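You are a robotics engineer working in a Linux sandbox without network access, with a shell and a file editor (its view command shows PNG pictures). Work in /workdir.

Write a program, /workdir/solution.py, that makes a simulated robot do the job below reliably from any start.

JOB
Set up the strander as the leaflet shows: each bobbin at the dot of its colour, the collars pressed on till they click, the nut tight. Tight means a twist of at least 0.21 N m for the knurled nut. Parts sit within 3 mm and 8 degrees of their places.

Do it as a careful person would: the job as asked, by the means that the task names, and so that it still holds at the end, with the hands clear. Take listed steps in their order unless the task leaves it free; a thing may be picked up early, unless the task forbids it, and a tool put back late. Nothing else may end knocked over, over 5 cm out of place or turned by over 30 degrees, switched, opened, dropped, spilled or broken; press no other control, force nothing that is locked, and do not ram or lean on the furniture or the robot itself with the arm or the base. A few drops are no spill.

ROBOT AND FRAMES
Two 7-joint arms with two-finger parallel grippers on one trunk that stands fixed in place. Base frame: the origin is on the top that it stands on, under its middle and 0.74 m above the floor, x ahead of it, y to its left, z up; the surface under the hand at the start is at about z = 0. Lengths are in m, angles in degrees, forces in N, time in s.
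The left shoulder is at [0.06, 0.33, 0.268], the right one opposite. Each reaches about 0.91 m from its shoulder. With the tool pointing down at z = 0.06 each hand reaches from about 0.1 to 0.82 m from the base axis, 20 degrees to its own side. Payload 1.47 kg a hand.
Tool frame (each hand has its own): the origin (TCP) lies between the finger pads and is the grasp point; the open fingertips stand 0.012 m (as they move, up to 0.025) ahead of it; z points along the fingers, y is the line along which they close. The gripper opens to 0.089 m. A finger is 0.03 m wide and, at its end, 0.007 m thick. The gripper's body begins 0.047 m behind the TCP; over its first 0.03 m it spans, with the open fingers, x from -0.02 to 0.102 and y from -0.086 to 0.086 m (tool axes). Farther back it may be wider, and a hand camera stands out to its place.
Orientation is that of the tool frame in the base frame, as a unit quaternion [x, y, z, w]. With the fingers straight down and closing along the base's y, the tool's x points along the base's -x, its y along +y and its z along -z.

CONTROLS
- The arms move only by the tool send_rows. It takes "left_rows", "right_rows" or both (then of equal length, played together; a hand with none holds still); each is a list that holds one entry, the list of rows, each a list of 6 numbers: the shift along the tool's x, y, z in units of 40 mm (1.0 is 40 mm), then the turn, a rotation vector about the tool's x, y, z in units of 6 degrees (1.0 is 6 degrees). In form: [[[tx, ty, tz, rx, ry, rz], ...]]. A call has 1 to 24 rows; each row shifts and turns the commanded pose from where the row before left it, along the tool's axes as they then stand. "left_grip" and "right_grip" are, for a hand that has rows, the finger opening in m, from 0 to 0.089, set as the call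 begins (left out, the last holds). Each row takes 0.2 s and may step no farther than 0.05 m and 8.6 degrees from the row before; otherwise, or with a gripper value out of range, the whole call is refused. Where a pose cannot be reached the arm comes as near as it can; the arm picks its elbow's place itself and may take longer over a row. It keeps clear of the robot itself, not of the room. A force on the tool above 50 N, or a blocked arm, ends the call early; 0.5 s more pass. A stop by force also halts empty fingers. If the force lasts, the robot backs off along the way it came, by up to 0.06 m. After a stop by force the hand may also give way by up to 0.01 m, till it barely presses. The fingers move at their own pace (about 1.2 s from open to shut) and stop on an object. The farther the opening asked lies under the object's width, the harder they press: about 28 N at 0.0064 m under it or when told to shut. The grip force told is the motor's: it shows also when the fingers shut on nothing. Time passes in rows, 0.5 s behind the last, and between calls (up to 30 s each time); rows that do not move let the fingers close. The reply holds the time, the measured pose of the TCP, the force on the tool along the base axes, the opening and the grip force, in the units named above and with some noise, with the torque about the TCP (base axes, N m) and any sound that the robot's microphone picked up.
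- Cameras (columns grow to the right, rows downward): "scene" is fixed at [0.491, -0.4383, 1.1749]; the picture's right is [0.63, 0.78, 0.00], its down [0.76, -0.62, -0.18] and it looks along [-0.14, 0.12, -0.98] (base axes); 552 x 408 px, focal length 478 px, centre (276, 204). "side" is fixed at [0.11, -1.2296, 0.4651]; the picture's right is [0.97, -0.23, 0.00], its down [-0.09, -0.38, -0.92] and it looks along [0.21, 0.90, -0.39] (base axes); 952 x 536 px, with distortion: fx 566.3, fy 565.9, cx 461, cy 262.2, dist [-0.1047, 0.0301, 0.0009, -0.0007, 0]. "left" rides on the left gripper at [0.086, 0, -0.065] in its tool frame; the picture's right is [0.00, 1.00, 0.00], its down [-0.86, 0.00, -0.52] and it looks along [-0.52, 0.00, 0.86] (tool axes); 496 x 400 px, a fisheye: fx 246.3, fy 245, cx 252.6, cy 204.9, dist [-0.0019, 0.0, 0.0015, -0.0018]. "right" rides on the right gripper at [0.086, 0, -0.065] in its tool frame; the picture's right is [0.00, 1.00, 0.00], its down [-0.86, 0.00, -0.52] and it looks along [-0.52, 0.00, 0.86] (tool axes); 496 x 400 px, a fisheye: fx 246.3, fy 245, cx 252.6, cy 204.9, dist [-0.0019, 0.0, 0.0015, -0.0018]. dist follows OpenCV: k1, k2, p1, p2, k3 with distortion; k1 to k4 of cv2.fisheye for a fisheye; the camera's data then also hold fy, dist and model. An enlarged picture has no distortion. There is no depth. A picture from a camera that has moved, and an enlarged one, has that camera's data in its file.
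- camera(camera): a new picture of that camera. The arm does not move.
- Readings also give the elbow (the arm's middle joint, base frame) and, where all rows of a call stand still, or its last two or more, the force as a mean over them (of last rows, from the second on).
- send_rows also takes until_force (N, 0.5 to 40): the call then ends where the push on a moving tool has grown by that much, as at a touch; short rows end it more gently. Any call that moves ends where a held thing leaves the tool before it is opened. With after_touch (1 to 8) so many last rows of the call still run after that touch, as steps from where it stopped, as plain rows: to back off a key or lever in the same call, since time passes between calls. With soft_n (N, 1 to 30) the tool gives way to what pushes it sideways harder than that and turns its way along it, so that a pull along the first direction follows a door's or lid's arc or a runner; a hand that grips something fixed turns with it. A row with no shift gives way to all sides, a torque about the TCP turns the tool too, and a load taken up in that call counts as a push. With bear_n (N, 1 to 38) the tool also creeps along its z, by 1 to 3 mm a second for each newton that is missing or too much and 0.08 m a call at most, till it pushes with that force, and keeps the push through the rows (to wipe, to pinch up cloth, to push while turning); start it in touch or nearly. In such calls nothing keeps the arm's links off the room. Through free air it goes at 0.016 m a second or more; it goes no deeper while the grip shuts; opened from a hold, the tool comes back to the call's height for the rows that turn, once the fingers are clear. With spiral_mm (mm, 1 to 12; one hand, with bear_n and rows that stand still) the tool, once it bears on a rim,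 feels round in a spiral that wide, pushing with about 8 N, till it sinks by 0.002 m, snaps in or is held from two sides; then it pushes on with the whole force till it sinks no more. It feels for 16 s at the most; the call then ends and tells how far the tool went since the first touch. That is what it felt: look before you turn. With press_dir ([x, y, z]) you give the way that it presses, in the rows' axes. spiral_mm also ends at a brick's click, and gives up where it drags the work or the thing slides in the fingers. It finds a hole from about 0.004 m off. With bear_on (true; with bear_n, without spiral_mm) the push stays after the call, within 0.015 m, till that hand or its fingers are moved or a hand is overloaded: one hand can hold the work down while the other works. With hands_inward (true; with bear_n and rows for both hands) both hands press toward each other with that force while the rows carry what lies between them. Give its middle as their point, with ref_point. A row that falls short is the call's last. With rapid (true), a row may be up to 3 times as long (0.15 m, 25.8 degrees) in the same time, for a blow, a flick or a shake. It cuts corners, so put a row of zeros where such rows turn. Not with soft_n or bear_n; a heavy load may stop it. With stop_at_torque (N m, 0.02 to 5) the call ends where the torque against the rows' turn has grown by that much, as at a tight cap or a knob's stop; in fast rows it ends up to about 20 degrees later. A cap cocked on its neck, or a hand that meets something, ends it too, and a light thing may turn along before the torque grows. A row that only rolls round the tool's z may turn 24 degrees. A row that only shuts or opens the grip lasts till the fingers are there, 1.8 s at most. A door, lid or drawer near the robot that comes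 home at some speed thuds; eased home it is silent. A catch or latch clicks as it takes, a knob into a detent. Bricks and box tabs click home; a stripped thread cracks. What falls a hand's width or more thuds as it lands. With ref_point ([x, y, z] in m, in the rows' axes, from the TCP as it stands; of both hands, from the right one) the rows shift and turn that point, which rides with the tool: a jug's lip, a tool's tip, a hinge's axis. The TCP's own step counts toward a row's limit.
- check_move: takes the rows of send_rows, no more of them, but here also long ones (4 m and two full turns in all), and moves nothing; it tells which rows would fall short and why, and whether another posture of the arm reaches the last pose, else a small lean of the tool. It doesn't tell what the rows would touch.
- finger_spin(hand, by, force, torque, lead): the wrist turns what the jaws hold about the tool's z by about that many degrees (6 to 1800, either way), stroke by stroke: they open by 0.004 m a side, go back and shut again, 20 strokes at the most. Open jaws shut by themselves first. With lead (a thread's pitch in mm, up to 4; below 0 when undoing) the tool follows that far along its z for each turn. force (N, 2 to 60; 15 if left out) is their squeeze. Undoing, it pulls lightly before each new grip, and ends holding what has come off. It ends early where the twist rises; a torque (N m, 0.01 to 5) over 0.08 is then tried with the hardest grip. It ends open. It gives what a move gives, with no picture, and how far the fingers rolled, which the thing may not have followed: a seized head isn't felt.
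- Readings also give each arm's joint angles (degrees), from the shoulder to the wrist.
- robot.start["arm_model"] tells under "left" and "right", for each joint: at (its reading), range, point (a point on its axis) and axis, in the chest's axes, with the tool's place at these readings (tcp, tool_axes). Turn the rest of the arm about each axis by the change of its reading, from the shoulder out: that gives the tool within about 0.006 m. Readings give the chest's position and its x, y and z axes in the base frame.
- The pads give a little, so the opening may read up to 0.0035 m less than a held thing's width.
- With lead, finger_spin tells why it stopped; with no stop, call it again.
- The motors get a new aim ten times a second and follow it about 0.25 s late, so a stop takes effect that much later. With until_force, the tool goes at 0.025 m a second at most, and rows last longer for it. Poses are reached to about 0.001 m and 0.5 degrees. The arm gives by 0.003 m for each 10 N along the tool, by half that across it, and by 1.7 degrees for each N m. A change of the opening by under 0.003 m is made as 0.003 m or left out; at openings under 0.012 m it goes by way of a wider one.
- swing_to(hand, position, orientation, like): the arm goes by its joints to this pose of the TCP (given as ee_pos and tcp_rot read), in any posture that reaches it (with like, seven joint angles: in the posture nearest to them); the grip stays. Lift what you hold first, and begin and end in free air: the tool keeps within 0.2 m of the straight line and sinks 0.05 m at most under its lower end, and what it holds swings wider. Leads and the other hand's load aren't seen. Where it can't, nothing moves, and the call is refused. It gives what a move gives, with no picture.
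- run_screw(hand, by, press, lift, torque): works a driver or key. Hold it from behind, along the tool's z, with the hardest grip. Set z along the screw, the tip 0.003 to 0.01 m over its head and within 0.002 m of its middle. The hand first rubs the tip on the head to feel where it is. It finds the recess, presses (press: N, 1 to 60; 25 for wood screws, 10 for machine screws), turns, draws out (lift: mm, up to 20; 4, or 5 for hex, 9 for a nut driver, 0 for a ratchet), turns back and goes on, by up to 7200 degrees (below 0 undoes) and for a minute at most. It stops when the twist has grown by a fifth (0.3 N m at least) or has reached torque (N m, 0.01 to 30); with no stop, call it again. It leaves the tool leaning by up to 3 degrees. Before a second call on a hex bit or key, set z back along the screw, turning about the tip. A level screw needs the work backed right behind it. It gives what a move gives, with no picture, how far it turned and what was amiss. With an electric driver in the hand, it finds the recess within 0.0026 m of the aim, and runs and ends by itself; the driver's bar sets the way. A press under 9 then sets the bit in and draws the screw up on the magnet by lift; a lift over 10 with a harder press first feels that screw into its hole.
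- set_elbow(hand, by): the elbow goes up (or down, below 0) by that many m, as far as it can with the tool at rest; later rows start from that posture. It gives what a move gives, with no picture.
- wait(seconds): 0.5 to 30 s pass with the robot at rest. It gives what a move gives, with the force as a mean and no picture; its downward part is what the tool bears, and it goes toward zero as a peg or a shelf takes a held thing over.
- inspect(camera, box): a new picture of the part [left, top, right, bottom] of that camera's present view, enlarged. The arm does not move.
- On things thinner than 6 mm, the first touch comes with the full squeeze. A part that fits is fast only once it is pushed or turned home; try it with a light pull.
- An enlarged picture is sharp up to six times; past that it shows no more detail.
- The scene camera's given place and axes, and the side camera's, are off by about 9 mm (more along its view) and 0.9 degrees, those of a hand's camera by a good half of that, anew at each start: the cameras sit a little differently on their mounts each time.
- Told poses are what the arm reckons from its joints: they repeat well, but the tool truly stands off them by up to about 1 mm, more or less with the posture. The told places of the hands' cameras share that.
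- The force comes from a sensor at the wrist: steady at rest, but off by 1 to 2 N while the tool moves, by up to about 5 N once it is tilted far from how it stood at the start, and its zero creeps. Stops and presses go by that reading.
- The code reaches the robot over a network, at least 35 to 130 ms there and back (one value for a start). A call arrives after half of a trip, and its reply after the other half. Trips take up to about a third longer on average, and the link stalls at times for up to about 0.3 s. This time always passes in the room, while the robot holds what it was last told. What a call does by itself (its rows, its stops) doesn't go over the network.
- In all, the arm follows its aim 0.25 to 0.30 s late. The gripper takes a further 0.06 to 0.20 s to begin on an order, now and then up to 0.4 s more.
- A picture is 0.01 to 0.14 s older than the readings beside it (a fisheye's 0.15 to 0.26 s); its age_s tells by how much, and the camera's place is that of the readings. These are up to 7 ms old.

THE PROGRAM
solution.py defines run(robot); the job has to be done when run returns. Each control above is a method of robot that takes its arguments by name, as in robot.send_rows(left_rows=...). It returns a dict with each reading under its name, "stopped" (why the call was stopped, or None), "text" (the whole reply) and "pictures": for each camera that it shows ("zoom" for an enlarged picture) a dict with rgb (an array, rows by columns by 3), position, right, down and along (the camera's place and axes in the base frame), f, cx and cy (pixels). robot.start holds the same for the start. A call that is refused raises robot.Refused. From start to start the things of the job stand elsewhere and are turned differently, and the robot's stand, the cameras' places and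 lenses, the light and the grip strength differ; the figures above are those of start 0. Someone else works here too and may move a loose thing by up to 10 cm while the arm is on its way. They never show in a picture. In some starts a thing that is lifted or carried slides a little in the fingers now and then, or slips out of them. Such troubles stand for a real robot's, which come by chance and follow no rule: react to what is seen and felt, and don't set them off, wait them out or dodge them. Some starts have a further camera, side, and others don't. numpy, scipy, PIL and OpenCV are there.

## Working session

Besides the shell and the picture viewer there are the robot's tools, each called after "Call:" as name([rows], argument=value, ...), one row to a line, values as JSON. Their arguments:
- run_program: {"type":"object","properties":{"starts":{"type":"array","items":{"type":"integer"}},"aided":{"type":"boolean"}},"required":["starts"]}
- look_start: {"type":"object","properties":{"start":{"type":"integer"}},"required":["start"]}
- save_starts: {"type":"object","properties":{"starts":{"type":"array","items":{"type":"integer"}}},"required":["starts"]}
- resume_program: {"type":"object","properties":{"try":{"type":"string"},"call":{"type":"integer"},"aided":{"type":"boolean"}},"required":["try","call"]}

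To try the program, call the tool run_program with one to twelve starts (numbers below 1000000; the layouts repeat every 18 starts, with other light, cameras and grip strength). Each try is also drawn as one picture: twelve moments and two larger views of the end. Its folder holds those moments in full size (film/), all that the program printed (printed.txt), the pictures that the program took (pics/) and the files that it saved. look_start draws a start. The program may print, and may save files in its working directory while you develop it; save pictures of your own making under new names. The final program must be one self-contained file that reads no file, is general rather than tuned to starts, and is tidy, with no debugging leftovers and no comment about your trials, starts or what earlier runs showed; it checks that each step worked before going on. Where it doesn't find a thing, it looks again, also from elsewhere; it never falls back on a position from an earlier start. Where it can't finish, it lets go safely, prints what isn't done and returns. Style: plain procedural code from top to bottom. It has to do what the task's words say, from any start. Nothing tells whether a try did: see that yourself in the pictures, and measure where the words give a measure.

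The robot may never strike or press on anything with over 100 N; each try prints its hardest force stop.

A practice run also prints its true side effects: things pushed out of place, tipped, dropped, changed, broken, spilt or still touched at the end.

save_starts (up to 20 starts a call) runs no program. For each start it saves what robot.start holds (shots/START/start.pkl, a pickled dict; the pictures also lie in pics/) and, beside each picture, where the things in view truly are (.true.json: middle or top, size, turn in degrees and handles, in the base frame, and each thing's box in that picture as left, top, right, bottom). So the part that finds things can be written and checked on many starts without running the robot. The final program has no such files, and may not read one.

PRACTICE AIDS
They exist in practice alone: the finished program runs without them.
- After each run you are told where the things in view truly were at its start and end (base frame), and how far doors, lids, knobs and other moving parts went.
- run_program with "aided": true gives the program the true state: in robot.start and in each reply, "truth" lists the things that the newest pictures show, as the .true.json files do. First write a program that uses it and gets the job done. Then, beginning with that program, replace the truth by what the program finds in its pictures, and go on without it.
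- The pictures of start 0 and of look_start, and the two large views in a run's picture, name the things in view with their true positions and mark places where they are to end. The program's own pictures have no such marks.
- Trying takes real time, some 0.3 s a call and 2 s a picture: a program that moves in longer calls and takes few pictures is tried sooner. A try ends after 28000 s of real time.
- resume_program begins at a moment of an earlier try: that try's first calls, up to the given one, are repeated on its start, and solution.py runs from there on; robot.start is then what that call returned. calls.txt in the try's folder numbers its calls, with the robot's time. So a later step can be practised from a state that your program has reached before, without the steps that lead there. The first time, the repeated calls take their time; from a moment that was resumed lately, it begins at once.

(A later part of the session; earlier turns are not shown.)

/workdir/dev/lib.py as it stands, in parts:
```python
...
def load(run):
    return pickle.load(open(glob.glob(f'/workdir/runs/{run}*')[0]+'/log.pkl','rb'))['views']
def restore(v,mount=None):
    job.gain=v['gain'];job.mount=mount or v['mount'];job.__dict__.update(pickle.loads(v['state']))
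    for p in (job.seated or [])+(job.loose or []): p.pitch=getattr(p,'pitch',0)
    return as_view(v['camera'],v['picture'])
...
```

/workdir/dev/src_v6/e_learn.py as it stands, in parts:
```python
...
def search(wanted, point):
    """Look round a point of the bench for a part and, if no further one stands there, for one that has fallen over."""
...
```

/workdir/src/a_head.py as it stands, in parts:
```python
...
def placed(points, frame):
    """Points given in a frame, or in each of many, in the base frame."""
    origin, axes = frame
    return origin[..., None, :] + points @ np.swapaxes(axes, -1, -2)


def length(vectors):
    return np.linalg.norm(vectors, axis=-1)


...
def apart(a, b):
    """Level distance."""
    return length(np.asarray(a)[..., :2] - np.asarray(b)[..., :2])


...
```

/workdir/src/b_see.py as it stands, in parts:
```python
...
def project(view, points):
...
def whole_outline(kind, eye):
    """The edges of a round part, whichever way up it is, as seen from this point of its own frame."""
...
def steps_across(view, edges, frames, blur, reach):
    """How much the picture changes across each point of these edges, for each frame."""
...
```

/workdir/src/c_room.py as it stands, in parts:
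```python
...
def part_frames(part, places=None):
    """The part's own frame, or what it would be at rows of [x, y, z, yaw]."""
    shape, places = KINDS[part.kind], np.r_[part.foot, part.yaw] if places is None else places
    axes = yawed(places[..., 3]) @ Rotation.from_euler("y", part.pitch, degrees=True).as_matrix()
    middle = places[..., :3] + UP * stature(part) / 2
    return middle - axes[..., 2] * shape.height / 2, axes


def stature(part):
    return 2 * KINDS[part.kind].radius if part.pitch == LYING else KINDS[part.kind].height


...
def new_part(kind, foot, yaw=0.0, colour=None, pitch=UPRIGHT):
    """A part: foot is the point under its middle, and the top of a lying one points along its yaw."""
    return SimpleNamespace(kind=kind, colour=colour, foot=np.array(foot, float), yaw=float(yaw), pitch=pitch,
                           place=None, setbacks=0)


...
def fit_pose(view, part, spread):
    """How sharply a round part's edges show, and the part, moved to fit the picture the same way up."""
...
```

```bash
cd /workdir; ls; ls -d */0* 2>/dev/null | tail -40; cat dev/z_exp7.py; cat dev/hooks.py; cat dev/ed.py
```

```text
dev
pics
runs
shots
solution.py
src
start0
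tab.py
runs/024_start3
runs/024_start4
runs/024_start6
runs/024_start8
runs/024_start9
runs/025_start20
runs/025_start24
runs/025_start27
runs/025_start28
runs/025_start29
runs/025_start34
runs/026_start108
runs/026_start110
runs/026_start112
runs/026_start113
runs/026_start115
runs/026_start120
runs/026_start123
runs/032_start123
runs/033_start112
runs/033_start115
runs/033_start123
runs/033_start217
runs/033_start219
runs/033_start222
runs/033_start224
runs/033_start225
runs/033_start226
runs/033_start227
runs/033_start229
runs/033_start230
runs/034_start115
runs/035_start227
runs/036_start115
runs/037_start115
runs/038_start115
runs/039_start112
runs/040_start112
runs/041_start112
shots/0
def prepare():
    vars(job).update(_pk.load(open('/workdir/dev/resume112.pkl', 'rb')))
def withdraw(): pass
def _tilt(hand, part):
    r = call('camera', camera=hand)
    return [(t['name'], t['centre'], t['tilt'], t['yaw']) for t in r['truth'] if apart(t['centre'], part.foot) < 0.02]
def _views(part, tag, headings):
    r = KINDS[part.kind].radius
    for h in headings:
        for slant, d in ((35, 0.13),):
            try:
                mid = part.foot + stature(part) / 2 * UP
                hand = hover(mid, HANDS, d + r, h, slant)
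                close_up(hand, mid, r * 1.5)
                _say('VIEW', tag, name_of(part), part.pitch, round(part.yaw), 'heading', stance_of(tool(hand))[3:], len(_L['views']) - 1)
            except Setback as e:
                _say('no view', e)
    _say('TRUTH', _tilt(hand, part))

def assemble():
    global SIDE_LEANS
    SIDE_LEANS = (-40, -32, 50, 58)
    for kind, colour in (('bobbin', 'yellow'), ('collar', None)):
        seat = new_seat(kind, job.strander.centre, colour=colour)
        if kind == 'collar': job.loose = [p for p in job.loose if p.kind != 'collar' or p.foot[0] > 0.4] + [new_part('nut', p.foot) for p in job.loose if p.kind == 'collar' and p.foot[0] <= 0.4]
        part = find(seat)
        part.pitch = UPSIDE_DOWN
        try:
            part, hand, costs, goal = plan_righting(part)
            take(hand, part, costs)
            set_down(goal)
        except Setback:
            recover(); continue
        part = examine(goal)
        part.yaw = goal.yaw + wrap(part.yaw - goal.yaw, 180)
        set_jaws('left', 0.085); set_jaws('right', 0.085)
        _views(part, 'turned', [part.yaw, part.yaw + 90, part.yaw + 180, part.yaw + 270])


# ================================================================ practice hooks (never in the final file)
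import pickle as _pk, time as _tm, traceback as _tb
_L = {'views': [], 'truth': {}}
_t0 = _tm.time()
def _say(*a):
    with open('trace.txt', 'a') as f: print('%6.1f' % job.readings.get('time_s', 0), *a, file=f)
np.set_printoptions(precision=4, suppress=True, linewidth=200)
_call = call
def call(control, **k):
    r = _call(control, **k)
    if 'pictures' in r and r['pictures']:
        cam = k.get('camera')
        _L['views'].append(dict(camera=cam, picture=list(r['pictures'].values())[0], truth=r.get('truth'), mount=dict(job.mount), gain=job.gain,
            tool=tool(cam) if cam in HANDS else None, jaws=jaws(cam) if cam in HANDS else None, by=[f.name for f in _tb.extract_stack()[-6:-1]],
            state=_pk.dumps({n: getattr(job, n, None) for n in ('strander', 'leaflet', 'wall_yaw', 'seated', 'loose')})))
        _say('  picture', len(_L['views']) - 1, control, cam)
    elif control != 'wait':
        h = k.get('hand') or ('left' if 'left_rows' in k else 'right')
        extra = [l[:150] for l in r['text'].split('\n') if l and not l.startswith(('left_', 'right_', 'chest', 'time_s', 'right joints', 'left joints', 'truth', 'hardest', 'stops so'))]
        _say('  ', control[:5], h[0], len(k[h + '_rows'][0]) if h + '_rows' in k else '', {a: (np.round(b, 3).tolist()) for a, b in k.items() if 'rows' not in a and a != 'hand'} or '', stance_of(tool(h)), 'F', r[h + '_ft_force'], 'w', jaws(h),
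             'J', np.round(r[h + '_joint angles']).astype(int).tolist(), extra or '')
    return r
_in_reach = in_reach
def in_reach(hand, stances):
    ok = _in_reach(hand, stances)
    if not ok:
        marks = np.unique(np.linspace(0, len(stances) - 2, 20).astype(int))
        rows = rows_along(job.aim[hand], [*stances[marks], stances[-1]], 1.0, 180)
        t = job.robot.check_move(**{f"{hand}_rows": [rows]})["text"]
        _say('NOT IN REACH', hand, stances[-1], len(rows), t[t.find('(row'):][:90].replace('\n', ' '))
    return ok
def _trace(name, show=lambda a, r: ''):
    f = globals().get(name)
    if f is None: return
    def g(*a, **k):
        try:
            r = f(*a, **k)
        except Setback as e:
            _say('SETBACK in', name, e); raise
        _say(name, show(a, r))
        return r
    globals()[name] = g
_trace('calibrate', lambda a, r: (a[0], job.strander.centre, job.strander.yaw, job.strander.shift[a[0]], job.mount[a[0]][:3] * 1000, np.degrees(job.mount[a[0]][3:]), len(job.dots)))
_trace('dots_in', lambda a, r: [d[0] for d in r])
_trace('fit_pose', lambda a, r: '%.2f' % r[0]) if 0 else 0
_trace('park', lambda a, r: a[0])
_trace('look_at', lambda a, r: (a[0], len(job.loose)))
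_trace('plan', lambda a, r: (name_of(r[0]), r[0].foot, r[1], 'cost %.1f' % r[2].min(), grips_for(r[0])[0][r[2].argmin()][3:], 'to', r[3].foot))
_trace('measure', lambda a, r: (name_of(a[1]), None if r is None else ((r[:3] - a[1].foot) * 1000).round(1), None if r is None else round(r[3], 1), _L.get('fit', [0, 0])[1]))
def _true_held():
    h = job.held; p, ax = tool(h.hand); own = ax @ tool_axes(h.grip[3], h.grip[4]).T
    mid = p - own @ h.grip[:3] + own[:, 2] * KINDS[h.part.kind].height / 2
    T = [t for t in (_L['views'][-1]['truth'] or []) if h.part.kind in t['name'] and length(t['centre'] - mid) < 0.03]
    return [('true-believed (tool)', (((t['centre'] - mid) @ ax) * 1000).round(1), t['tilt']) for t in T]
_trace('check_grip', lambda a, r: (name_of(job.held.part), (_L['fit'][0] * ([1000] * (len(_L['fit'][0]) - 2) + [1, 1])).round(1), _L['fit'][1], _true_held()))
_trace('press_home')
_trace('tighten')
_trace('slide_out')
import os as _os
_mount, _n = mount, [0]
def mount(seat):
    _n[0] += 1
    _pk.dump({k: v for k, v in vars(job).items() if k not in ('robot', 'overviews', 'readings', 'mishaps')} | {'t': job.readings['time_s']}, open('state%02d.pkl' % _n[0], 'wb'))
    _say('---- state', _n[0], name_of(seat))
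    return _mount(seat)
_prepare = prepare
def prepare():
    if job.readings['time_s'] < 1:
        return _prepare()
    vars(job).update(_pk.load(open('/workdir/dev/resume.pkl', 'rb')))

_trace('lower', lambda a, r: '%.1f mm' % (r * 1000))
_trace('mount', lambda a, r: '==== DONE ' + name_of(a[0]))
_trace('take', lambda a, r: (name_of(a[1]), job.held.grip))
_trace('recover')
def _truth_of(part):
    return [(t['name'][:12], np.round(t['centre'], 3).tolist(), t['tilt']) for t in (_L['views'][-1]['truth'] or []) if part.kind in t['name'] and apart(t['centre'], part.foot) < 0.03]
_trace('plan_righting', lambda a, r: (name_of(r[0]), r[0].foot, r[0].pitch, round(r[0].yaw), r[1], 'cost %.1f' % r[2].min(), grips_for(r[0])[0][r[2].argmin()][3:], 'to', r[3] and (r[3].foot, r[3].pitch, r[3].yaw)))
_trace('pose_in', lambda a, r: (name_of(a[1]), 'sure %.2f' % r[0], r[1].foot, r[1].pitch, round(r[1].yaw), 'TRUE', _truth_of(a[1])))
_trace('strays_in', lambda a, r: (name_of(a[2]), [s.foot.round(3).tolist() for s in r]))
_trace('is_seated', lambda a, r: (name_of(a[1]), r))
_trace('set_down', lambda a, r: (name_of(a[0]), a[0].pitch))
_trace('find', lambda a, r: (name_of(r), r.foot, r.pitch))
_fit_pose = fit_pose
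def fit_pose(*a):
    r = _fit_pose(*a); _L['fit'] = (None, round(float(r[0]), 2)); return r
_fit = fit_outline
def fit_outline(view, edges, frames_for, start, spread, pull=0.0):
    r = _fit(view, edges, frames_for, start, spread, pull)
    _L['fit'] = (r[0], round(r[1], 2))
    if _L['views'] and view.fisheye is None:
        _L['views'][-1]['overlay'] = project(view, placed(edges[:, 0], frames_for(r[0][None])))[0]
        _L['views'][-1]['held'] = _pk.dumps(job.held)
    return r
_run = run
def run(robot):
    if robot.start['time_s'] > 1:
        robot.start.update(_pk.load(open('/workdir/shots/0/start.pkl', 'rb')) | {k: v for k, v in robot.start.items()})
    try:
        _run(robot)
    except Exception:
        print(_tb.format_exc()[-1500:])
    finally:
        _pk.dump(_L, open('log.pkl', 'wb'))
        print('real %.0f s, robot %.0f s' % (_tm.time() - _t0, job.readings.get('time_s', 0)))
def sub(f, a, b):
    f = '/workdir/src/' + f
    s = open(f).read()
    assert s.count(a) == 1, (f, a[:60], s.count(a))
    open(f, 'w').write(s.replace(a, b))
def redef(f, name, new):
    """replace a whole top-level function"""
    import re
    f = '/workdir/src/' + f
    s = open(f).read()
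    m = re.search(r'^def %s\(.*?(?=\n\n\n|\n*\Z)' % name, s, re.S | re.M)
    assert m, name
    s = s[:m.start()] + new.strip('\n') + s[m.end():]
    open(f, 'w').write(s.replace('\n\n\n\n\n\n', '\n\n\n'))
```

```bash
cd /workdir; cat dev/z_exp5.py; echo ------; cat dev/z_exp6.py; echo -----; cat dev/lib.py; echo ----; cat dev/res.sh dev/seg.sh dev/ov.py dev/dbg.sh dev/build.sh
```

```text
_rng, _armed = None, [False]
_follow = follow
def follow(hand, way):
    """practice only: let the held part fall somewhere near the strander"""
    near = np.flatnonzero(apart(way, job.strander.centre) < 0.19)
    if not (_armed[0] and job.held and len(near) > 3 and apart(way[-1], job.strander.centre) < 0.11):
        return _follow(hand, way)
    _armed[0] = False
    k = max(int(_rng.choice(near[:-1])), 2)
    _follow(hand, way[:k + 1])
    rows = rows_along(job.aim[hand], way[k:k + 4], 0.04)
    send(hand, rows[:24], **{f'{hand}_grip': float(wide_open(job.held.part))})
    job.aim[hand] = tool(hand)
    set_jaws(hand, KINDS[job.held.part.kind].width - 0.008)
    _L['drop'] = (len(_L['views']), way[k].copy())
    raise Setback('injected')

def _where(seat, before):
    n, at = _L.pop('drop')
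    key = {'bobbin': '%s core' % seat.colour, 'plate': 'lay plate', 'die': 'closing die'}.get(seat.kind, seat.kind)
    out = None
    for v in _L['views'][n:]:
        T = [t for t in v['truth'] or [] if key in t['name'] and not any(length(np.array(t['centre']) - b) < 0.004 for b in before)]
        if T: out = T[0]; break
    rel = lambda p: ((np.array(p[:3]) - job.strander.centre) @ yawed(job.strander.yaw) * 1000).round().astype(int).tolist()
    return 'from %s to %s' % (rel(at), out and (rel(out['centre']), out['tilt']))

def assemble():
    global _rng
    _rng = np.random.default_rng(int(job.robot.start['pictures']['scene']['rgb'].sum()))
    for step in job.steps:
        for seat in list(step):
            _armed[0] = _rng.random() < 0.6
            t0, notes, done = job.readings['time_s'], [], False
            before = [np.array(t['centre']) for v in _L['views'] for t in v['truth'] or []]
            for _ in range(4):
                try:
                    recover(); mount(seat); done = True
                    break
                except job.mishaps as e:
                    seat.setbacks += 1; notes.append(str(e)[:45])
                    if 'to be found' in str(e): break
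            if notes:
                print(name_of(seat), 'OK' if done else 'FAILED', '%.0f-%.0f' % (t0, job.readings['time_s']), _where(seat, before) if 'drop' in _L else '', [n for n in notes if n != 'injected'] or '')
            if not done and seat.kind in ('bobbin', 'plate', 'bridge'):
                return
------
def _show(tag, kind, hand):
    r = call('camera', camera=hand)
    T = [(np.round(t['centre'], 4).tolist(), t['tilt'], t['yaw']) for t in (r.get('truth') or []) if kind in t['name']]
    _say('SHOW', tag, T, 'F', force_on(hand), 'torque', job.readings[hand + '_ft_torque'], 'w', jaws(hand), stance_of(tool(hand)))
def prepare():
    vars(job).update(_pk.load(open('/workdir/dev/resume115.pkl', 'rb')))
def withdraw(): pass
def assemble():
    seat = job.steps[4][0]
    part = find(seat)
    part, hand, costs, goal = plan([part], seat)
    take(hand, part, costs)
    _show('taken', 'bridge', hand)
    home = raised(stance_of(job.aim[hand]), -0.065)
    def regrip(home):
        glide(hand, [raised(home, 0.04)]); lower(hand, home); set_jaws(hand, 0.052); glide(hand, [home]); set_jaws(hand, 0.034); _show('regripped', 'bridge', hand)
    regrip(home)
    for k in range(1, 14):
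        glide(hand, [raised(home, 0.005 * k)]); _show('up %d' % (5 * k), 'bridge', hand)
    call('camera', camera='scene')
    call('inspect', camera='scene', box=[330, 170, 500, 300])
    regrip(home)
    move(hand, [raised(home, 0.065)], 0.008); _show('slow', 'bridge', hand)
    home = home + (0.01, 0.03, 0, 0, 0)
    regrip(home)
    glide(hand, [raised(home, 0.065)]); _show('fast, moved', 'bridge', hand)
-----
import pickle,json,glob,sys,time,os,copy
exec(''.join(open(f).read()+'\n' for f in sorted(glob.glob('/workdir/src/*.py'))))
np.set_printoptions(precision=4, suppress=True, linewidth=200)
job.shoulder={'left':np.array([.06,.33,.268]),'right':np.array([.06,-.33,.268])}
def load(run):
    return pickle.load(open(glob.glob(f'/workdir/runs/{run}*')[0]+'/log.pkl','rb'))['views']
def restore(v,mount=None):
    job.gain=v['gain'];job.mount=mount or v['mount'];job.__dict__.update(pickle.loads(v['state']))
    for p in (job.seated or [])+(job.loose or []): p.pitch=getattr(p,'pitch',0)
    return as_view(v['camera'],v['picture'])
def save(name,ims,cols,scale=1):
    ims=[cv2.resize(np.uint8(np.clip(i,0,255)),None,fx=scale,fy=scale,interpolation=cv2.INTER_AREA if scale<1 else cv2.INTER_CUBIC) for i in ims]
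    h=max(i.shape[0] for i in ims);w=max(i.shape[1] for i in ims)
    ims=[np.pad(i,((0,h-i.shape[0]),(0,w-i.shape[1]),(0,0))) for i in ims]
    while len(ims)%cols: ims.append(0*ims[0])
    cv2.imwrite('/workdir/pics/'+name,np.vstack([np.hstack(ims[k:k+cols]) for k in range(0,len(ims),cols)])[...,::-1])
----
#!/bin/bash
# res.sh RUN N : prepare resume from state N; prints try and call
d=$(ls -d /workdir/runs/$1*); cp $d/state$(printf %02d $2).pkl /workdir/dev/resume.pkl
python3 - $d <<'PY'
import pickle,sys
t=pickle.load(open('/workdir/dev/resume.pkl','rb'))['t']
L=[l.split() for l in open(sys.argv[1]+'/calls.txt') if l[0].isdigit()]
c=[l for l in L if abs(float(l[1])-t)<0.051 and l[3]!='check_move']
print(sys.argv[1].split('/')[-1],t,c)
PY
#!/bin/bash
# seg.sh run t0 t1 [width]
awk -v a=$2 -v b=$3 '$1>=a && $1<=b' $(ls -d /workdir/runs/$1*|head -1)/trace.txt | grep -vE "NOT IN|park" | sed -E "s/  +/ /g; s/np.float64//g; s/array//g; s/\[ /[/g; s/ \]/]/g; s/, /,/g; s/the force on the tool changed by as much.*/TOUCH/; s/stopped in row/row/; s/; the commanded pose.*//; s/,'press_dir': \[[^]]*\]//; s/true-believed \(tool\)//" | { [ -z "$J" ] && sed -E "s/ J \[[^]]*\]//" || cat; } | cut -c1-${4:-190}
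# ov.py run idx... : close-ups with fitted outlines
exec(open('/workdir/dev/lib.py').read())
V=load(sys.argv[1]);ims=[];sel=sys.argv[2:]
idx=[i for i,v in enumerate(V) if sel[0] in v['by']][int(sel[1]) if len(sel)>1 else 0:int(sel[2]) if len(sel)>2 else None] if not sel[0].lstrip('-').isdigit() else [int(a) for a in sel]
for i in idx:
    v=V[i];im=np.ascontiguousarray(np.uint8(np.clip(restore(v).image,0,255)))
    for p in v.get('overlay',[]): cv2.circle(im,tuple(np.int32(np.clip(p,-999,999)*8)),9,(0,255,255),-1,cv2.LINE_AA,3)
    cv2.putText(im,f"{i} {[b for b in v['by'] if b not in ('g','call','close_up','part_close_up')][-1]}",(4,20),0,.7,(255,0,255),2);ims.append(im)
save('m.png',ims,int(os.environ.get('C',4)),float(os.environ.get('S',.6)))
#!/bin/bash
cd /workdir && dev/build.sh solution.py src/*.py dev/hooks.py && wc -l solution.py
#!/bin/bash
# usage: build.sh out file... ; joins with two blank lines
out=$1; shift
python3 - "$out" "$@" <<'PY'
import sys
open(sys.argv[1],'w').write('\n\n\n'.join(open(f).read().strip('\n') for f in sys.argv[2:])+'\n')
compile(open(sys.argv[1]).read(),sys.argv[1],'exec')
PY
```

```bash
cd /workdir; for r in 039 040 041; do echo == $r; grep -E "TRUTH|SETBACK|plan_righting|set_down" runs/${r}_start112/trace.txt | cut -c1-260; cat runs/${r}_start112/printed.txt | tail -5; done; ls runs/041_start112; python3 -c "
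import json,glob
f=sorted(glob.glob('/workdir/shots/0/pics/*true.json'))[0]
print(json.dumps(json.load(open(f)))[:2500])"
```

```text
== 039
 176.7 TRUTH [('closing die', [0.432, -0.116, 0.011], 0, -4.0)]
 176.7 plan_righting ('die', array([ 0.4323, -0.1169,  0.    ]), 180, 300, 'right', 'cost 7.1', array([ 180., -122.]), 'to', (array([ 0.2, -0.1,  0. ]), 90, 300.0))
 246.7 set_down ('die', 90)
 289.1 TRUTH [('closing die', [0.197, -0.1, 0.012], 90, 30.0)]
 289.1 plan_righting ('die', array([ 0.2, -0.1,  0. ]), 90, 300, 'right', 'cost 1.8', array([ 0., 65.]), 'to', (array([ 0.15, -0.15,  0.  ]), 0, 0.0))
 308.1 SETBACK in take the die is not where it was
Giving up: the die is not where it was. Not done: red bobbin, blue bobbin, yellow bobbin, green bobbin, brown bobbin, white bobbin, collar, collar, collar, collar, collar, collar, plate, nut, bridge, die.
real 228 s, robot 308 s
== 040
 144.9 TRUTH [('locking collar', [0.351, -0.24, 0.008], 0, 160.0)]
 144.9 plan_righting ('collar', array([ 0.3512, -0.2407,  0.    ]), 180, 150, 'right', 'cost 6.1', array([ 180., -115.]), 'to', (array([ 0.4, -0.3,  0. ]), 90, 90.0))
 168.5 SETBACK in take the right hand falls short
Giving up: the right hand falls short. Not done: red bobbin, blue bobbin, yellow bobbin, green bobbin, brown bobbin, white bobbin, collar, collar, collar, collar, collar, collar, plate, nut, bridge, die.
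real 34 s, robot 168 s
== 041
 137.2 plan_righting ('yellow bobbin', array([0.2376, 0.2338, 0.    ]), 180, 60, 'left', 'cost 8.6', array([ 180., -130.]), 'to', (array([0.3, 0.5, 0. ]), 90, 120.0))
 209.3 set_down ('yellow bobbin', 90)
 254.4 TRUTH [('yellow core bobbin', [0.301, 0.5, 0.026], 90, -150.0)]
 265.9 plan_righting ('collar', array([ 0.4138, -0.0552,  0.    ]), 180, 0, 'left', 'cost inf', array([ 0., 50.]), 'to', None)
 271.0 SETBACK in take the left hand finds no way
The strander is set up.
real 126 s, robot 271 s
calls.txt
film
film.png
log.pkl
pics
printed.txt
solution.py
trace.txt
{"time_s": 0.0, "things": [{"name": "red core bobbin", "centre": [0.435, -0.111, 0.025], "size": [0.052, 0.052, 0.05], "yaw": 43.0, "tilt": 0, "foot_top_z": [0.0, 0.05], "box": [178, 124, 211, 159]}, {"name": "blue core bobbin", "centre": [0.182, -0.038, 0.025], "size": [0.052, 0.052, 0.05], "yaw": 56.0, "tilt": 0, "foot_top_z": [0.0, 0.05], "box": [211, -17, 248, 19]}, {"name": "yellow core bobbin", "centre": [0.331, 0.079, 0.025], "size": [0.052, 0.052, 0.05], "yaw": -159.0, "tilt": 0, "foot_top_z": [0.0, 0.05], "box": [284, 69, 321, 102]}, {"name": "green core bobbin", "centre": [0.543, 0.009, 0.025], "size": [0.052, 0.052, 0.05], "yaw": 21.0, "tilt": 0, "foot_top_z": [0.0, 0.05], "box": [247, 174, 273, 209]}, {"name": "brown core bobbin", "centre": [0.223, 0.085, 0.025], "size": [0.052, 0.052, 0.05], "yaw": 39.0, "tilt": 0, "foot_top_z": [0.0, 0.05], "box": [287, 7, 328, 44]}, {"name": "white core bobbin", "centre": [0.271, -0.008, 0.025], "size": [0.052, 0.052, 0.05], "yaw": -79.0, "tilt": 0, "foot_top_z": [0.0, 0.05], "box": [233, 33, 268, 64]}, {"name": "lay plate", "centre": [0.458, -0.696, 0.009], "size": [0.091, 0.092, 0.018], "yaw": -98.0, "tilt": 0, "foot_top_z": [0.0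, 0.018], "box": [4, 150, 27, 184]}, {"name": "die bridge", "centre": [0.148, -0.581, 0.008], "size": [0.3, 0.04, 0.015], "yaw": -54.0, "tilt": 0, "foot_top_z": [0.0, 0.015], "box": [-11, -9, 55, 105]}, {"name": "closing die", "centre": [0.45, -0.46, 0.011], "size": [0.024, 0.024, 0.021], "yaw": 164.0, "tilt": 0, "foot_top_z": [0.0, 0.021], "box": [56, 153, 69, 166]}, {"name": "locking collar", "centre": [0.235, -0.374, 0.008], "size": [0.024, 0.024, 0.016], "yaw": 63.0, "tilt": 0, "foot_top_z": [0.0, 0.016], "box": [63, 53, 80, 70]}, {"name": "locking collar", "centre": [0.422, -0.407, 0.008], "size": [0.024, 0.024, 0.016], "yaw": -20.0, "tilt": 0, "foot_top_z": [0.0, 0.016], "box": [69, 139, 82, 152]}, {"name": "locking collar", "centre": [0.406, -0.518, 0.008], "size": [0.024, 0.024, 0.016], "yaw": -179.0, "tilt": 0, "foot_top_z": [0.0, 0.016], "box": [38, 138, 49, 151]}, {"name": "locking collar", "centre": [0.282, -0.501, 0.008], "size": [0.024, 0.024, 0.016], "yaw": 165.0, "tilt": 0, "foot_top_z": [0.0, 0.016], "box": [30, 87, 44, 104]}, {"name": "locking collar", "centre": [0.347, -0.452, 0.008], "size": [0.024, 0.024, 0.016], "yaw": -177.0, "tilt": 0, "foot_top_z": [0.0, 0.016], "box": [48, 111, 61, 125]}, {"name": "locking collar", "centre": [0.445, -0.564, 0.008], "size":
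```

```bash
cd /workdir; cat runs/035_start227/printed.txt | tail; python3 - <<'E'
import pickle
L=pickle.load(open('/workdir/runs/035_start227/log.pkl','rb'))
for v in L['views'][:40]:
    print(v['by'][-2:], [(t['name'][:8],t['centre'],t['tilt']) for t in (v['truth'] or []) if 'collar' in t['name']])
E
grep -n "" runs/035_start227/trace.txt | cut -c1-220 | tail -30
```

```text
[('locking collar', [0.369, -0.174, 0.099], 180), ('locking collar', [0.281, -0.326, 0.099], 0), ('locking collar', [0.369, -0.326, 0.099], 0), ('locking collar', [0.237, -0.25, 0.099], 0), ('locking collar', [0.413, -0.25, 0.099], 0), ('locking collar', [0.281, -0.174, 0.099], 0)]
[('locking collar', [0.369, -0.174, 0.099], 180), ('locking collar', [0.281, -0.326, 0.099], 0), ('locking collar', [0.369, -0.326, 0.099], 0), ('locking collar', [0.237, -0.25, 0.099], 0), ('locking collar', [0.413, -0.25, 0.099], 0), ('locking collar', [0.281, -0.174, 0.099], 0)]
{'name': 'red core bobbin', 'centre': [0.237, -0.25, 0.065], 'size': [0.052, 0.052, 0.05], 'yaw': 88.0, 'tilt': 0, 'foot_top_z': [0.04, 0.09]}
The strander is set up.
real 1105 s, robot 1529 s
['assemble', 'close_up'] [('locking ', [0.369, -0.174, 0.099], 180), ('locking ', [0.281, -0.326, 0.099], 0), ('locking ', [0.369, -0.326, 0.099], 0), ('locking ', [0.237, -0.25, 0.099], 0), ('locking ', [0.413, -0.25, 0.099], 0), ('locking ', [0.281, -0.174, 0.099], 0)]
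['assemble', 'close_up'] [('locking ', [0.369, -0.174, 0.099], 180), ('locking ', [0.281, -0.326, 0.099], 0), ('locking ', [0.369, -0.326, 0.099], 0), ('locking ', [0.237, -0.25, 0.099], 0), ('locking ', [0.413, -0.25, 0.099], 0), ('locking ', [0.281, -0.174, 0.099], 0)]
['run', 'assemble'] [('locking ', [0.369, -0.174, 0.099], 180), ('locking ', [0.281, -0.326, 0.099], 0), ('locking ', [0.369, -0.326, 0.099], 0), ('locking ', [0.237, -0.25, 0.099], 0), ('locking ', [0.413, -0.25, 0.099], 0), ('locking ', [0.281, -0.174, 0.099], 0)]
['assemble', 'close_up'] [('locking ', [0.369, -0.174, 0.099], 180), ('locking ', [0.281, -0.326, 0.099], 0), ('locking ', [0.369, -0.326, 0.099], 0), ('locking ', [0.237, -0.25, 0.099], 0), ('locking ', [0.413, -0.25, 0.099], 0), ('locking ', [0.281, -0.174, 0.099], 0)]
['assemble', 'close_up'] [('locking ', [0.369, -0.174, 0.099], 180), ('locking ', [0.281, -0.326, 0.099], 0), ('locking ', [0.369, -0.326, 0.099], 0), ('locking ', [0.237, -0.25, 0.099], 0), ('locking ', [0.413, -0.25, 0.099], 0), ('locking ', [0.281, -0.174, 0.099], 0)]
['run', 'assemble'] [('locking ', [0.369, -0.174, 0.099], 180), ('locking ', [0.281, -0.326, 0.099], 0), ('locking ', [0.369, -0.326, 0.099], 0), ('locking ', [0.237, -0.25, 0.099], 0), ('locking ', [0.413, -0.25, 0.099], 0), ('locking ', [0.281, -0.174, 0.099], 0)]
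1:1513.3 park left
2:1514.3    send_ r 1  [  0.3691  -0.1736   0.1731 -14.8192   0.5975] F [0.0, 0.0, -0.2] w 0.0 J [3, -22, 23, 147, 10, 54, 34] 
3:1515.3    send_ r 2  [  0.3627  -0.1718   0.1728 -15.2879   0.1288] F [0.2, -0.1, -0.2] w 0.0 J [4, -23, 23, 147, 11, 54, 34] 
4:1516.2    set_e r  {'by': 0.15} [  0.3629  -0.1719   0.1729 -15.2878   0.0152] F [0.2, -0.2, -0.2] w 0.0 J [4, -23, 23, 147, 11, 54, 34] ['right hand out of reach, approached as far as the arm can: row 1']
5:1517.0    send_ r 1  [  0.3629  -0.1719   0.1729 -15.2878   0.0152] F [0.3, -0.3, -0.2] w 0.0 J [4, -23, 23, 147, 11, 54, 34] 
6:1518.0   picture 0 inspect right
7:1518.0 park left
8:1519.4    send_ r 3  [  0.3955  -0.1811   0.1601 -15.2876  -0.0983] F [0.0, -0.1, -0.2] w 0.0 J [1, -16, 23, 144, 8, 51, 33] 
9:1520.2    send_ r 1  [  0.3942  -0.1812   0.1475 -15.2878   0.0152] F [0.2, -0.4, -0.3] w 0.0 J [1, -14, 23, 145, 7, 48, 34] 
10:1521.3   picture 1 inspect right
11:1521.3   picture 2 camera right
12:1521.3 park left
13:1522.3    send_ r 1  [  0.3953  -0.1809   0.1544 -15.2879   0.1288] F [-0.2, -0.2, 0.0] w 0.0 J [1, -15, 23, 144, 7, 50, 34] 
14:1524.0    send_ r 5  [  0.4063  -0.2485   0.1736 -15.4013   0.1136] F [0.1, -0.1, -0.1] w 0.0 J [-3, -19, 16, 145, 6, 54, 24] 
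15:1524.8    send_ r 1  [  0.4062  -0.2484   0.1734 -15.2879   0.1288] F [0.1, -0.1, -0.3] w 0.0 J [-3, -19, 16, 145, 6, 54, 24] 
16:1525.8   picture 3 inspect right
17:1525.8 park left
18:1527.2    send_ r 3  [  0.4384  -0.2571   0.16   -15.4012  -0.0982] F [0.0, -0.1, -0.3] w 0.0 J [-4, -11, 15, 140, 4, 51, 23] 
19:1528.0    send_ r 1  [  0.4377  -0.257    0.1483 -15.2878   0.0152] F [0.1, -0.1, -0.1] w 0.0 J [-4, -10, 15, 142, 3, 48, 24] 
20:1529.1   picture 4 inspect right
21:1529.1   picture 5 camera right
```

```bash
cd /workdir; ls runs; du -sh runs; df -h /workdir | tail -1; python3 - <<'E'
import pickle,glob
for f in sorted(glob.glob('/workdir/runs/*/log.pkl')):
    try: V=pickle.load(open(f,'rb'))['views']
    except Exception as e: print(f,e); continue
    n=[i for i,v in enumerate(V) if 'examine' in v['by'] or ('measure' in v['by'] and 0)]
    if n: print(f.split('/')[-2],len(V),len(n),'truth' if V[n[0]]['truth'] else '')
E
ls dev; cat dev/t23.py
```

```text
001_start0
003_start0
005_start0
006_start0
007_start0
008_start0
009_start0
011_start0
012_start3
013_start7
014_start7
015_start7
016_start2
016_start7
017_start2
018_start2
019_start0
019_start12
019_start13
019_start15
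019_start17
019_start5
020_start12
020_start5
021_start2
021_start5
021_start7
021_start9
022_start12
022_start2
022_start7
022_start9
023_start2
024_start1
024_start10
024_start11
024_start13
024_start14
024_start16
024_start17
024_start3
024_start4
024_start6
024_start8
024_start9
025_start20
025_start24
025_start27
025_start28
025_start29
025_start34
026_start108
026_start110
026_start112
026_start113
026_start115
026_start120
026_start123
032_start123
033_start112
033_start115
033_start123
033_start217
033_start219
033_start222
033_start224
033_start225
033_start226
033_start227
033_start229
033_start230
034_start115
035_start227
036_start115
037_start115
038_start115
039_start112
040_start112
041_start112
8.9G	runs
/dev/vda        252G   12G   70G  14% /
/workdir/runs/005_start0/log.pkl list indices must be integers or slices, not str
/workdir/runs/006_start0/log.pkl list indices must be integers or slices, not str
/workdir/runs/007_start0/log.pkl list indices must be integers or slices, not str
/workdir/runs/009_start0/log.pkl list indices must be integers or slices, not str
021_start2 38 8 truth
021_start5 101 37 truth
021_start7 26 1 truth
021_start9 27 1 truth
022_start12 132 72 truth
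022_start2 47 16 truth
022_start7 74 40 truth
022_start9 136 58 truth
024_start1 112 13 truth
024_start13 100 3 truth
024_start14 104 8 truth
024_start16 99 3 truth
024_start17 93 1 truth
024_start3 91 1 truth
024_start4 334 191 truth
024_start6 92 3 truth
024_start9 91 2 truth
025_start20 34 4 truth
025_start24 80 20 truth
025_start27 61 15 truth
025_start28 135 33 truth
025_start29 226 89 truth
025_start34 35 6 truth
032_start123 102 6 truth
033_start112 88 1 
033_start217 117 21 
033_start219 98 15 
033_start222 91 2 
033_start224 96 5 
033_start225 91 2 
033_start226 116 19 
033_start227 121 33 
033_start229 92 4 
033_start230 86 2 
041_start112 9 1 truth
ba0.py
ba1.py
bad0.pkl
bad1.pkl
base0.py
base1.py
build.sh
col.py
cols.pkl
dbg.sh
drops.py
drops0.pkl
drops1.pkl
e1.py
e2.py
e3.py
e4.py
e5.py
ed.py
hooks.py
k1.py
k2.py
kin.py
lay.pkl
lay.py
lib.py
m2.py
m3.py
m4.py
m5.py
meas.py
mkworld.py
mock.py
mont.py
ov.py
plot_lay.py
res.sh
resume.pkl
resume112.pkl
resume115.pkl
resume227.pkl
seg.sh
slips.py
src_v3
src_v4
src_v5
src_v6
str.pkl
t1.py
t10.py
t11.py
t12.py
t13.py
t14.py
t15.py
t16.py
t17.py
t18.py
t19.py
t2.py
t20.py
t21.py
t22.py
t23.py
t24.py
t3.py
t4.py
t5.py
t6.py
t7.py
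t8.py
t9.py
tr.sh
worlds.pkl
x0.npy
z_exp1.py
z_exp2.py
z_exp3.py
z_exp4.py
z_exp5.py
z_exp6.py
z_exp7.py
z_reach.py
z_survey.py
__name__='x'
exec(open('/workdir/dev/mock.py').read())
class Planned(Exception): pass
def park(h): raise Planned()
def setup(D):
    vars(job).update(copy.deepcopy(W[D['n']%18]));job.strander.shift={h:np.zeros(3) for h in HANDS}
    part=copy.deepcopy(D['part'])
    vars(job).update(loose=D['loose']+[part],seated=D['seated'],snags=[],random=np.random.default_rng(0));return part
def solve(D):
    part=setup(D)
    part,hand,costs,goal=plan_righting(part) if part.pitch else plan([part],D['seat'])
    if np.isfinite(costs.min()): return 'grip'
    try: slide_out(part)
    except Planned: return 'slide'
    except Setback: return 'FAIL'
if __name__=='x' and len(sys.argv)>1:
  import collections
  DD=pickle.load(open(f'dev/drops{sys.argv[1]}.pkl','rb'));C=collections.Counter();bad=[]
  only=pickle.load(open(f'dev/bad{sys.argv[1]}.pkl','rb')) if sys.argv[2:] else range(len(DD))
  for i in only:
    D=DD[i];r=solve(D);p=D['part'];C[r]+=1
    if r!='grip': bad.append(i)
    if r=='FAIL' or sys.argv[2:]:
        l=(p.foot-job.strander.centre)@yawed(job.wall_yaw)
        print(i,r,'L%d'%D['n'],p.kind,p.pitch,'t%.1f'%D['t'],(l*1000).round().astype(int),'yaw',round(wrap(p.yaw-job.wall_yaw,180)),'shoulders',[round(float(apart(p.foot,s)),2) for s in job.shoulder.values()],'near %.3f'%min([apart(p.foot,o.foot) for o in D['loose']]+[1]),flush=True)
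  print(C)
  if not sys.argv[2:]: pickle.dump(bad,open(f'dev/bad{sys.argv[1]}.pkl','wb'))
```

```bash
cd /workdir; cp -r src dev/src_v7; cat > dev/t25.py <<'E'
# sureness of logged examine views, with and without the grain taken off
exec(open('/workdir/dev/lib.py').read())
import re
from multiprocessing import Pool
def work(run):
    V=load(run);out=[];pic=None
    for l in open(glob.glob(f'/workdir/runs/{run}')[0]+'/trace.txt'):
        m=re.search(r'picture (\d+) inspect',l)
        if m: pic=int(m[1])
        m=re.search(r"pose_in \('([a-z ]+)', 'sure ([\d.]+)', array\(\[([^\]]+)\]\), (\d+), (-?\d+), 'TRUE', (.*)\)$",l)
        if not m: continue
        name=m[1].split();foot=np.array(eval(m[3]));T=eval(m[6]);v=V[pic];view=restore(v)
        part=new_part(name[-1],foot,int(m[5]),name[0] if len(name)>1 else None,int(m[4]))
        good=None if not v['truth'] else any(apart(t[1],foot)<0.002 and abs(t[1][2]-foot[2]-stature(part)/2)<0.003 and (abs(t[2]-90)<10)==(part.pitch==90) for t in T)
        near=None if not v['truth'] else any(apart(t[1],foot)<0.012 for t in T)
        _,part=fit_pose(view,part,0.0003)
        origin,axes=part_frames(part);edges=whole_outline(part.kind,(view.position-origin)@axes)
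        fr=part_frames(part,np.r_[part.foot,part.yaw][None])
        narrow,wide=(steps_across(view,edges,fr,1,r)[0] for r in (1,4))
        im=cv2.GaussianBlur(view.image,(0,0),1)
        g=length(im[2:]-im[:-2])
        px=project(view,placed(edges[:,0],fr))[0];lo=np.maximum(px.min(0).astype(int),0);hi=px.max(0).astype(int)
        out.append(dict(run=run,pic=pic,name=m[1],old=float(m[2]),good=good,near=near,narrow=narrow,wide=wide,grain=np.median(g),local=np.median(g[lo[1]:hi[1],lo[0]:hi[0]]),pitch=part.pitch,z=foot[2]))
    return out
runs=[d.split('/')[-1] for d in sorted(glob.glob('/workdir/runs/0[2-4]*')) if os.path.exists(d+'/log.pkl') and os.path.exists(d+'/trace.txt') and 'pose_in' in open(d+'/trace.txt').read()]
with Pool(os.cpu_count()) as p: R=sum(p.map(work,runs),[])
pickle.dump(R,open('/workdir/dev/sure.pkl','wb'));print(len(R))
E
nproc; OMP_NUM_THREADS=1 timeout 550 python3 dev/t25.py
```

```text
2
numpy/_core/fromnumeric.py:3860: RuntimeWarning: Mean of empty slice.
  return _methods._mean(a, axis=axis, dtype=dtype,
numpy/_core/_methods.py:144: RuntimeWarning: invalid value encountered in divide
  ret = ret.dtype.type(ret / rcount)
multiprocessing.pool.RemoteTraceback: 
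"""
Traceback (most recent call last):
  File "/workdir/dev/t25.py", line 12, in work
    name=m[1].split();foot=np.array(eval(m[3]));T=eval(m[6]);v=V[pic];view=restore(v)
                                                               ~^^^^^
IndexError: list index out of range
"""

The above exception was the direct cause of the following exception:

Traceback (most recent call last):
  File "/workdir/dev/t25.py", line 26, in <module>
    with Pool(os.cpu_count()) as p: R=sum(p.map(work,runs),[])
                                          ~~~~~^^^^^^^^^^^
IndexError: list index out of range
```

```bash
cd /workdir; sed -i "s/        if not m: continue/        if not m or pic>=len(V) or 'examine' not in V[pic]['by']: continue/" dev/t25.py; OMP_NUM_THREADS=1 timeout 570 python3 dev/t25.py 2>&1 | tail -3; python3 - <<'E'
import pickle,numpy as np
R=pickle.load(open('/workdir/dev/sure.pkl','rb'))
import collections
by=collections.defaultdict(list)
for r in R: by[r['run']].append(r)
for k,v in by.items(): print(k,len(v),'grain %.1f local %.1f'%(np.median([r['grain'] for r in v]),np.nanmedian([r['local'] for r in v])),'good',sum(r['good']==True for r in v),'near',sum(r['near']==True for r in v))
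E
```

```text
723
021_start2 8 grain 1.7 local 2.6 good 7 near 7
021_start5 37 grain 1.2 local 1.8 good 20 near 21
021_start7 1 grain 1.0 local 1.4 good 1 near 1
021_start9 1 grain 1.4 local 1.9 good 1 near 1
022_start12 72 grain 1.4 local 1.7 good 11 near 11
022_start2 16 grain 1.2 local 1.4 good 3 near 3
022_start7 40 grain 2.4 local 2.5 good 2 near 2
022_start9 58 grain 1.3 local 1.5 good 16 near 16
024_start13 3 grain 1.3 local 1.5 good 3 near 3
024_start14 8 grain 1.4 local 1.9 good 4 near 4
024_start16 3 grain 1.2 local 1.2 good 1 near 1
024_start17 1 grain 1.9 local 2.2 good 0 near 1
024_start3 1 grain 1.3 local 1.8 good 1 near 1
024_start4 191 grain 1.9 local 1.9 good 6 near 6
024_start6 3 grain 1.4 local 1.8 good 1 near 1
024_start9 2 grain 1.4 local 2.0 good 2 near 2
025_start20 4 grain 1.3 local 1.6 good 0 near 4
025_start24 20 grain 1.1 local 1.1 good 3 near 3
025_start27 15 grain 1.7 local 2.7 good 11 near 11
025_start28 33 grain 1.3 local 1.8 good 31 near 32
025_start29 89 grain 1.4 local 1.4 good 15 near 15
025_start34 6 grain 1.9 local 2.4 good 4 near 4
032_start123 6 grain 1.7 local 2.1 good 6 near 6
033_start112 1 grain 1.2 local 1.5 good 0 near 0
033_start217 21 grain 1.0 local 1.3 good 0 near 0
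033_start219 15 grain 3.5 local 3.3 good 0 near 0
033_start222 2 grain 1.2 local 1.5 good 0 near 0
033_start224 5 grain 2.2 local 2.4 good 0 near 0
033_start225 2 grain 2.5 local 3.2 good 0 near 0
033_start226 19 grain 1.2 local 1.2 good 0 near 0
033_start227 33 grain 1.3 local 1.8 good 0 near 0
033_start229 4 grain 2.4 local 2.5 good 0 near 0
033_start230 2 grain 0.7 local 1.1 good 0 near 0
041_start112 1 grain 1.7 local 4.0 good 1 near 1
```

```bash
cd /workdir; python3 - <<'E'
import pickle,numpy as np
R=pickle.load(open('/workdir/dev/sure.pkl','rb'))
def S(r,k,w=4,s=5): return np.tanh(np.maximum(r['narrow']-r['wide']/w-k*r['grain'],0)/s).mean()
G=[r for r in R if r['good']];N=[r for r in R if r['near'] and not r['good']];P=[r for r in R if r['near']==False]
q=lambda a:np.percentile(a,[0,2,10,50,90,98,100]).round(2)
for k in (0,0.5,1,1.5):
    print('k',k);print(' good',len(G),q([S(r,k) for r in G]));print(' near',len(N),np.sort([round(S(r,k),2) for r in N]));print(' phantom',len(P),q([S(r,k) for r in P]))
    print(' 219',[round(float(S(r,k)),2) for r in R if r['run']=='033_start219'])
for r in sorted(P,key=lambda r:-S(r,1))[:14]: print(r['run'],r['pic'],r['name'],r['pitch'],r['z'],round(S(r,0),2),round(S(r,1),2),round(r['grain'],1))
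print()
for r in sorted(G,key=lambda r:S(r,1))[:24]: print(r['run'],r['pic'],r['name'],r['pitch'],r['z'],round(S(r,0),2),round(S(r,1),2),round(r['grain'],1))
E
```

```text
k 0
 good 150 [0.5  0.56 0.63 0.74 0.79 0.82 0.83]
 near 7 [0.23 0.24 0.25 0.27 0.65 0.72 0.73]
 phantom 462 [0.09 0.14 0.24 0.36 0.49 0.55 0.6 ]
 219 [0.4, 0.53, 0.55, 0.51, 0.47, 0.48, 0.59, 0.55, 0.56, 0.49, 0.58, 0.6, 0.48, 0.54, 0.56]
k 0.5
 good 150 [0.46 0.52 0.6  0.72 0.77 0.8  0.82]
 near 7 [0.18 0.19 0.19 0.22 0.61 0.7  0.7 ]
 phantom 462 [0.04 0.08 0.16 0.3  0.41 0.48 0.53]
 219 [0.23, 0.41, 0.42, 0.39, 0.33, 0.34, 0.48, 0.42, 0.43, 0.36, 0.44, 0.46, 0.37, 0.41, 0.43]
k 1
 good 150 [0.43 0.49 0.57 0.7  0.76 0.79 0.8 ]
 near 7 [0.16 0.16 0.16 0.19 0.57 0.67 0.68]
 phantom 462 [0.02 0.04 0.11 0.26 0.37 0.44 0.5 ]
 219 [0.12, 0.35, 0.34, 0.31, 0.27, 0.27, 0.4, 0.34, 0.35, 0.27, 0.37, 0.38, 0.29, 0.34, 0.37]
k 1.5
 good 150 [0.4  0.46 0.55 0.68 0.75 0.78 0.79]
 near 7 [0.14 0.14 0.14 0.17 0.52 0.64 0.64]
 phantom 462 [0.   0.02 0.08 0.24 0.34 0.43 0.48]
 219 [0.05, 0.32, 0.32, 0.26, 0.23, 0.23, 0.34, 0.27, 0.31, 0.21, 0.32, 0.34, 0.25, 0.28, 0.33]
024_start4 322 collar 90 -0.0 0.58 0.5 1.9
024_start4 202 collar 90 0.0 0.53 0.49 0.9
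022_start9 37 collar 90 0.038 0.55 0.49 1.4
024_start4 332 collar 90 -0.0 0.6 0.49 1.9
024_start4 155 collar 90 0.0 0.56 0.46 1.9
024_start4 237 collar 0 0.038 0.54 0.46 2.4
024_start4 122 collar 90 0.0 0.57 0.45 1.9
024_start4 327 collar 90 -0.0 0.55 0.45 1.9
024_start4 105 collar 0 0.038 0.55 0.45 2.4
025_start29 198 collar 90 0.0 0.53 0.45 1.4
024_start4 158 collar 90 0.0 0.53 0.44 1.9
025_start29 202 collar 90 0.0 0.49 0.43 1.3
024_start4 151 collar 90 0.0 0.51 0.42 1.9
025_start29 132 collar 90 0.012 0.5 0.42 1.7

021_start5 88 nut 90 0.0 0.5 0.43 1.1
022_start9 75 nut 90 -0.0 0.52 0.47 0.8
032_start123 98 die 90 0.0 0.58 0.48 1.8
021_start5 74 nut 90 0.0 0.56 0.49 1.1
022_start12 97 nut 0 0.0 0.56 0.49 1.3
032_start123 100 die 90 0.0 0.6 0.5 1.7
025_start34 28 blue bobbin 90 0.038 0.59 0.52 2.0
021_start5 86 nut 180 0.0 0.57 0.53 1.2
021_start5 92 nut 0 0.0 0.61 0.54 1.6
022_start12 69 die 0 0.0 0.6 0.55 1.3
025_start29 110 collar 90 0.038 0.6 0.55 1.6
021_start5 71 nut 180 0.0 0.59 0.56 1.1
024_start16 94 die 0 0.0 0.61 0.56 1.4
025_start28 47 green bobbin 90 -0.0 0.63 0.57 1.6
025_start34 30 blue bobbin 90 0.038 0.64 0.57 1.9
022_start9 79 nut 0 0.0 0.61 0.57 0.8
025_start24 39 green bobbin 0 0.038 0.63 0.58 1.6
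021_start5 77 nut 0 0.0 0.66 0.59 1.6
025_start28 49 green bobbin 90 -0.0 0.69 0.6 1.7
022_start9 65 die 0 0.0 0.64 0.6 0.8
025_start29 108 collar 90 0.038 0.67 0.6 1.8
025_start27 34 blue bobbin 90 0.0 0.67 0.62 1.7
022_start12 82 die 0 0.0 0.66 0.62 1.3
032_start123 39 brown bobbin 0 0.0 0.66 0.62 1.5
```

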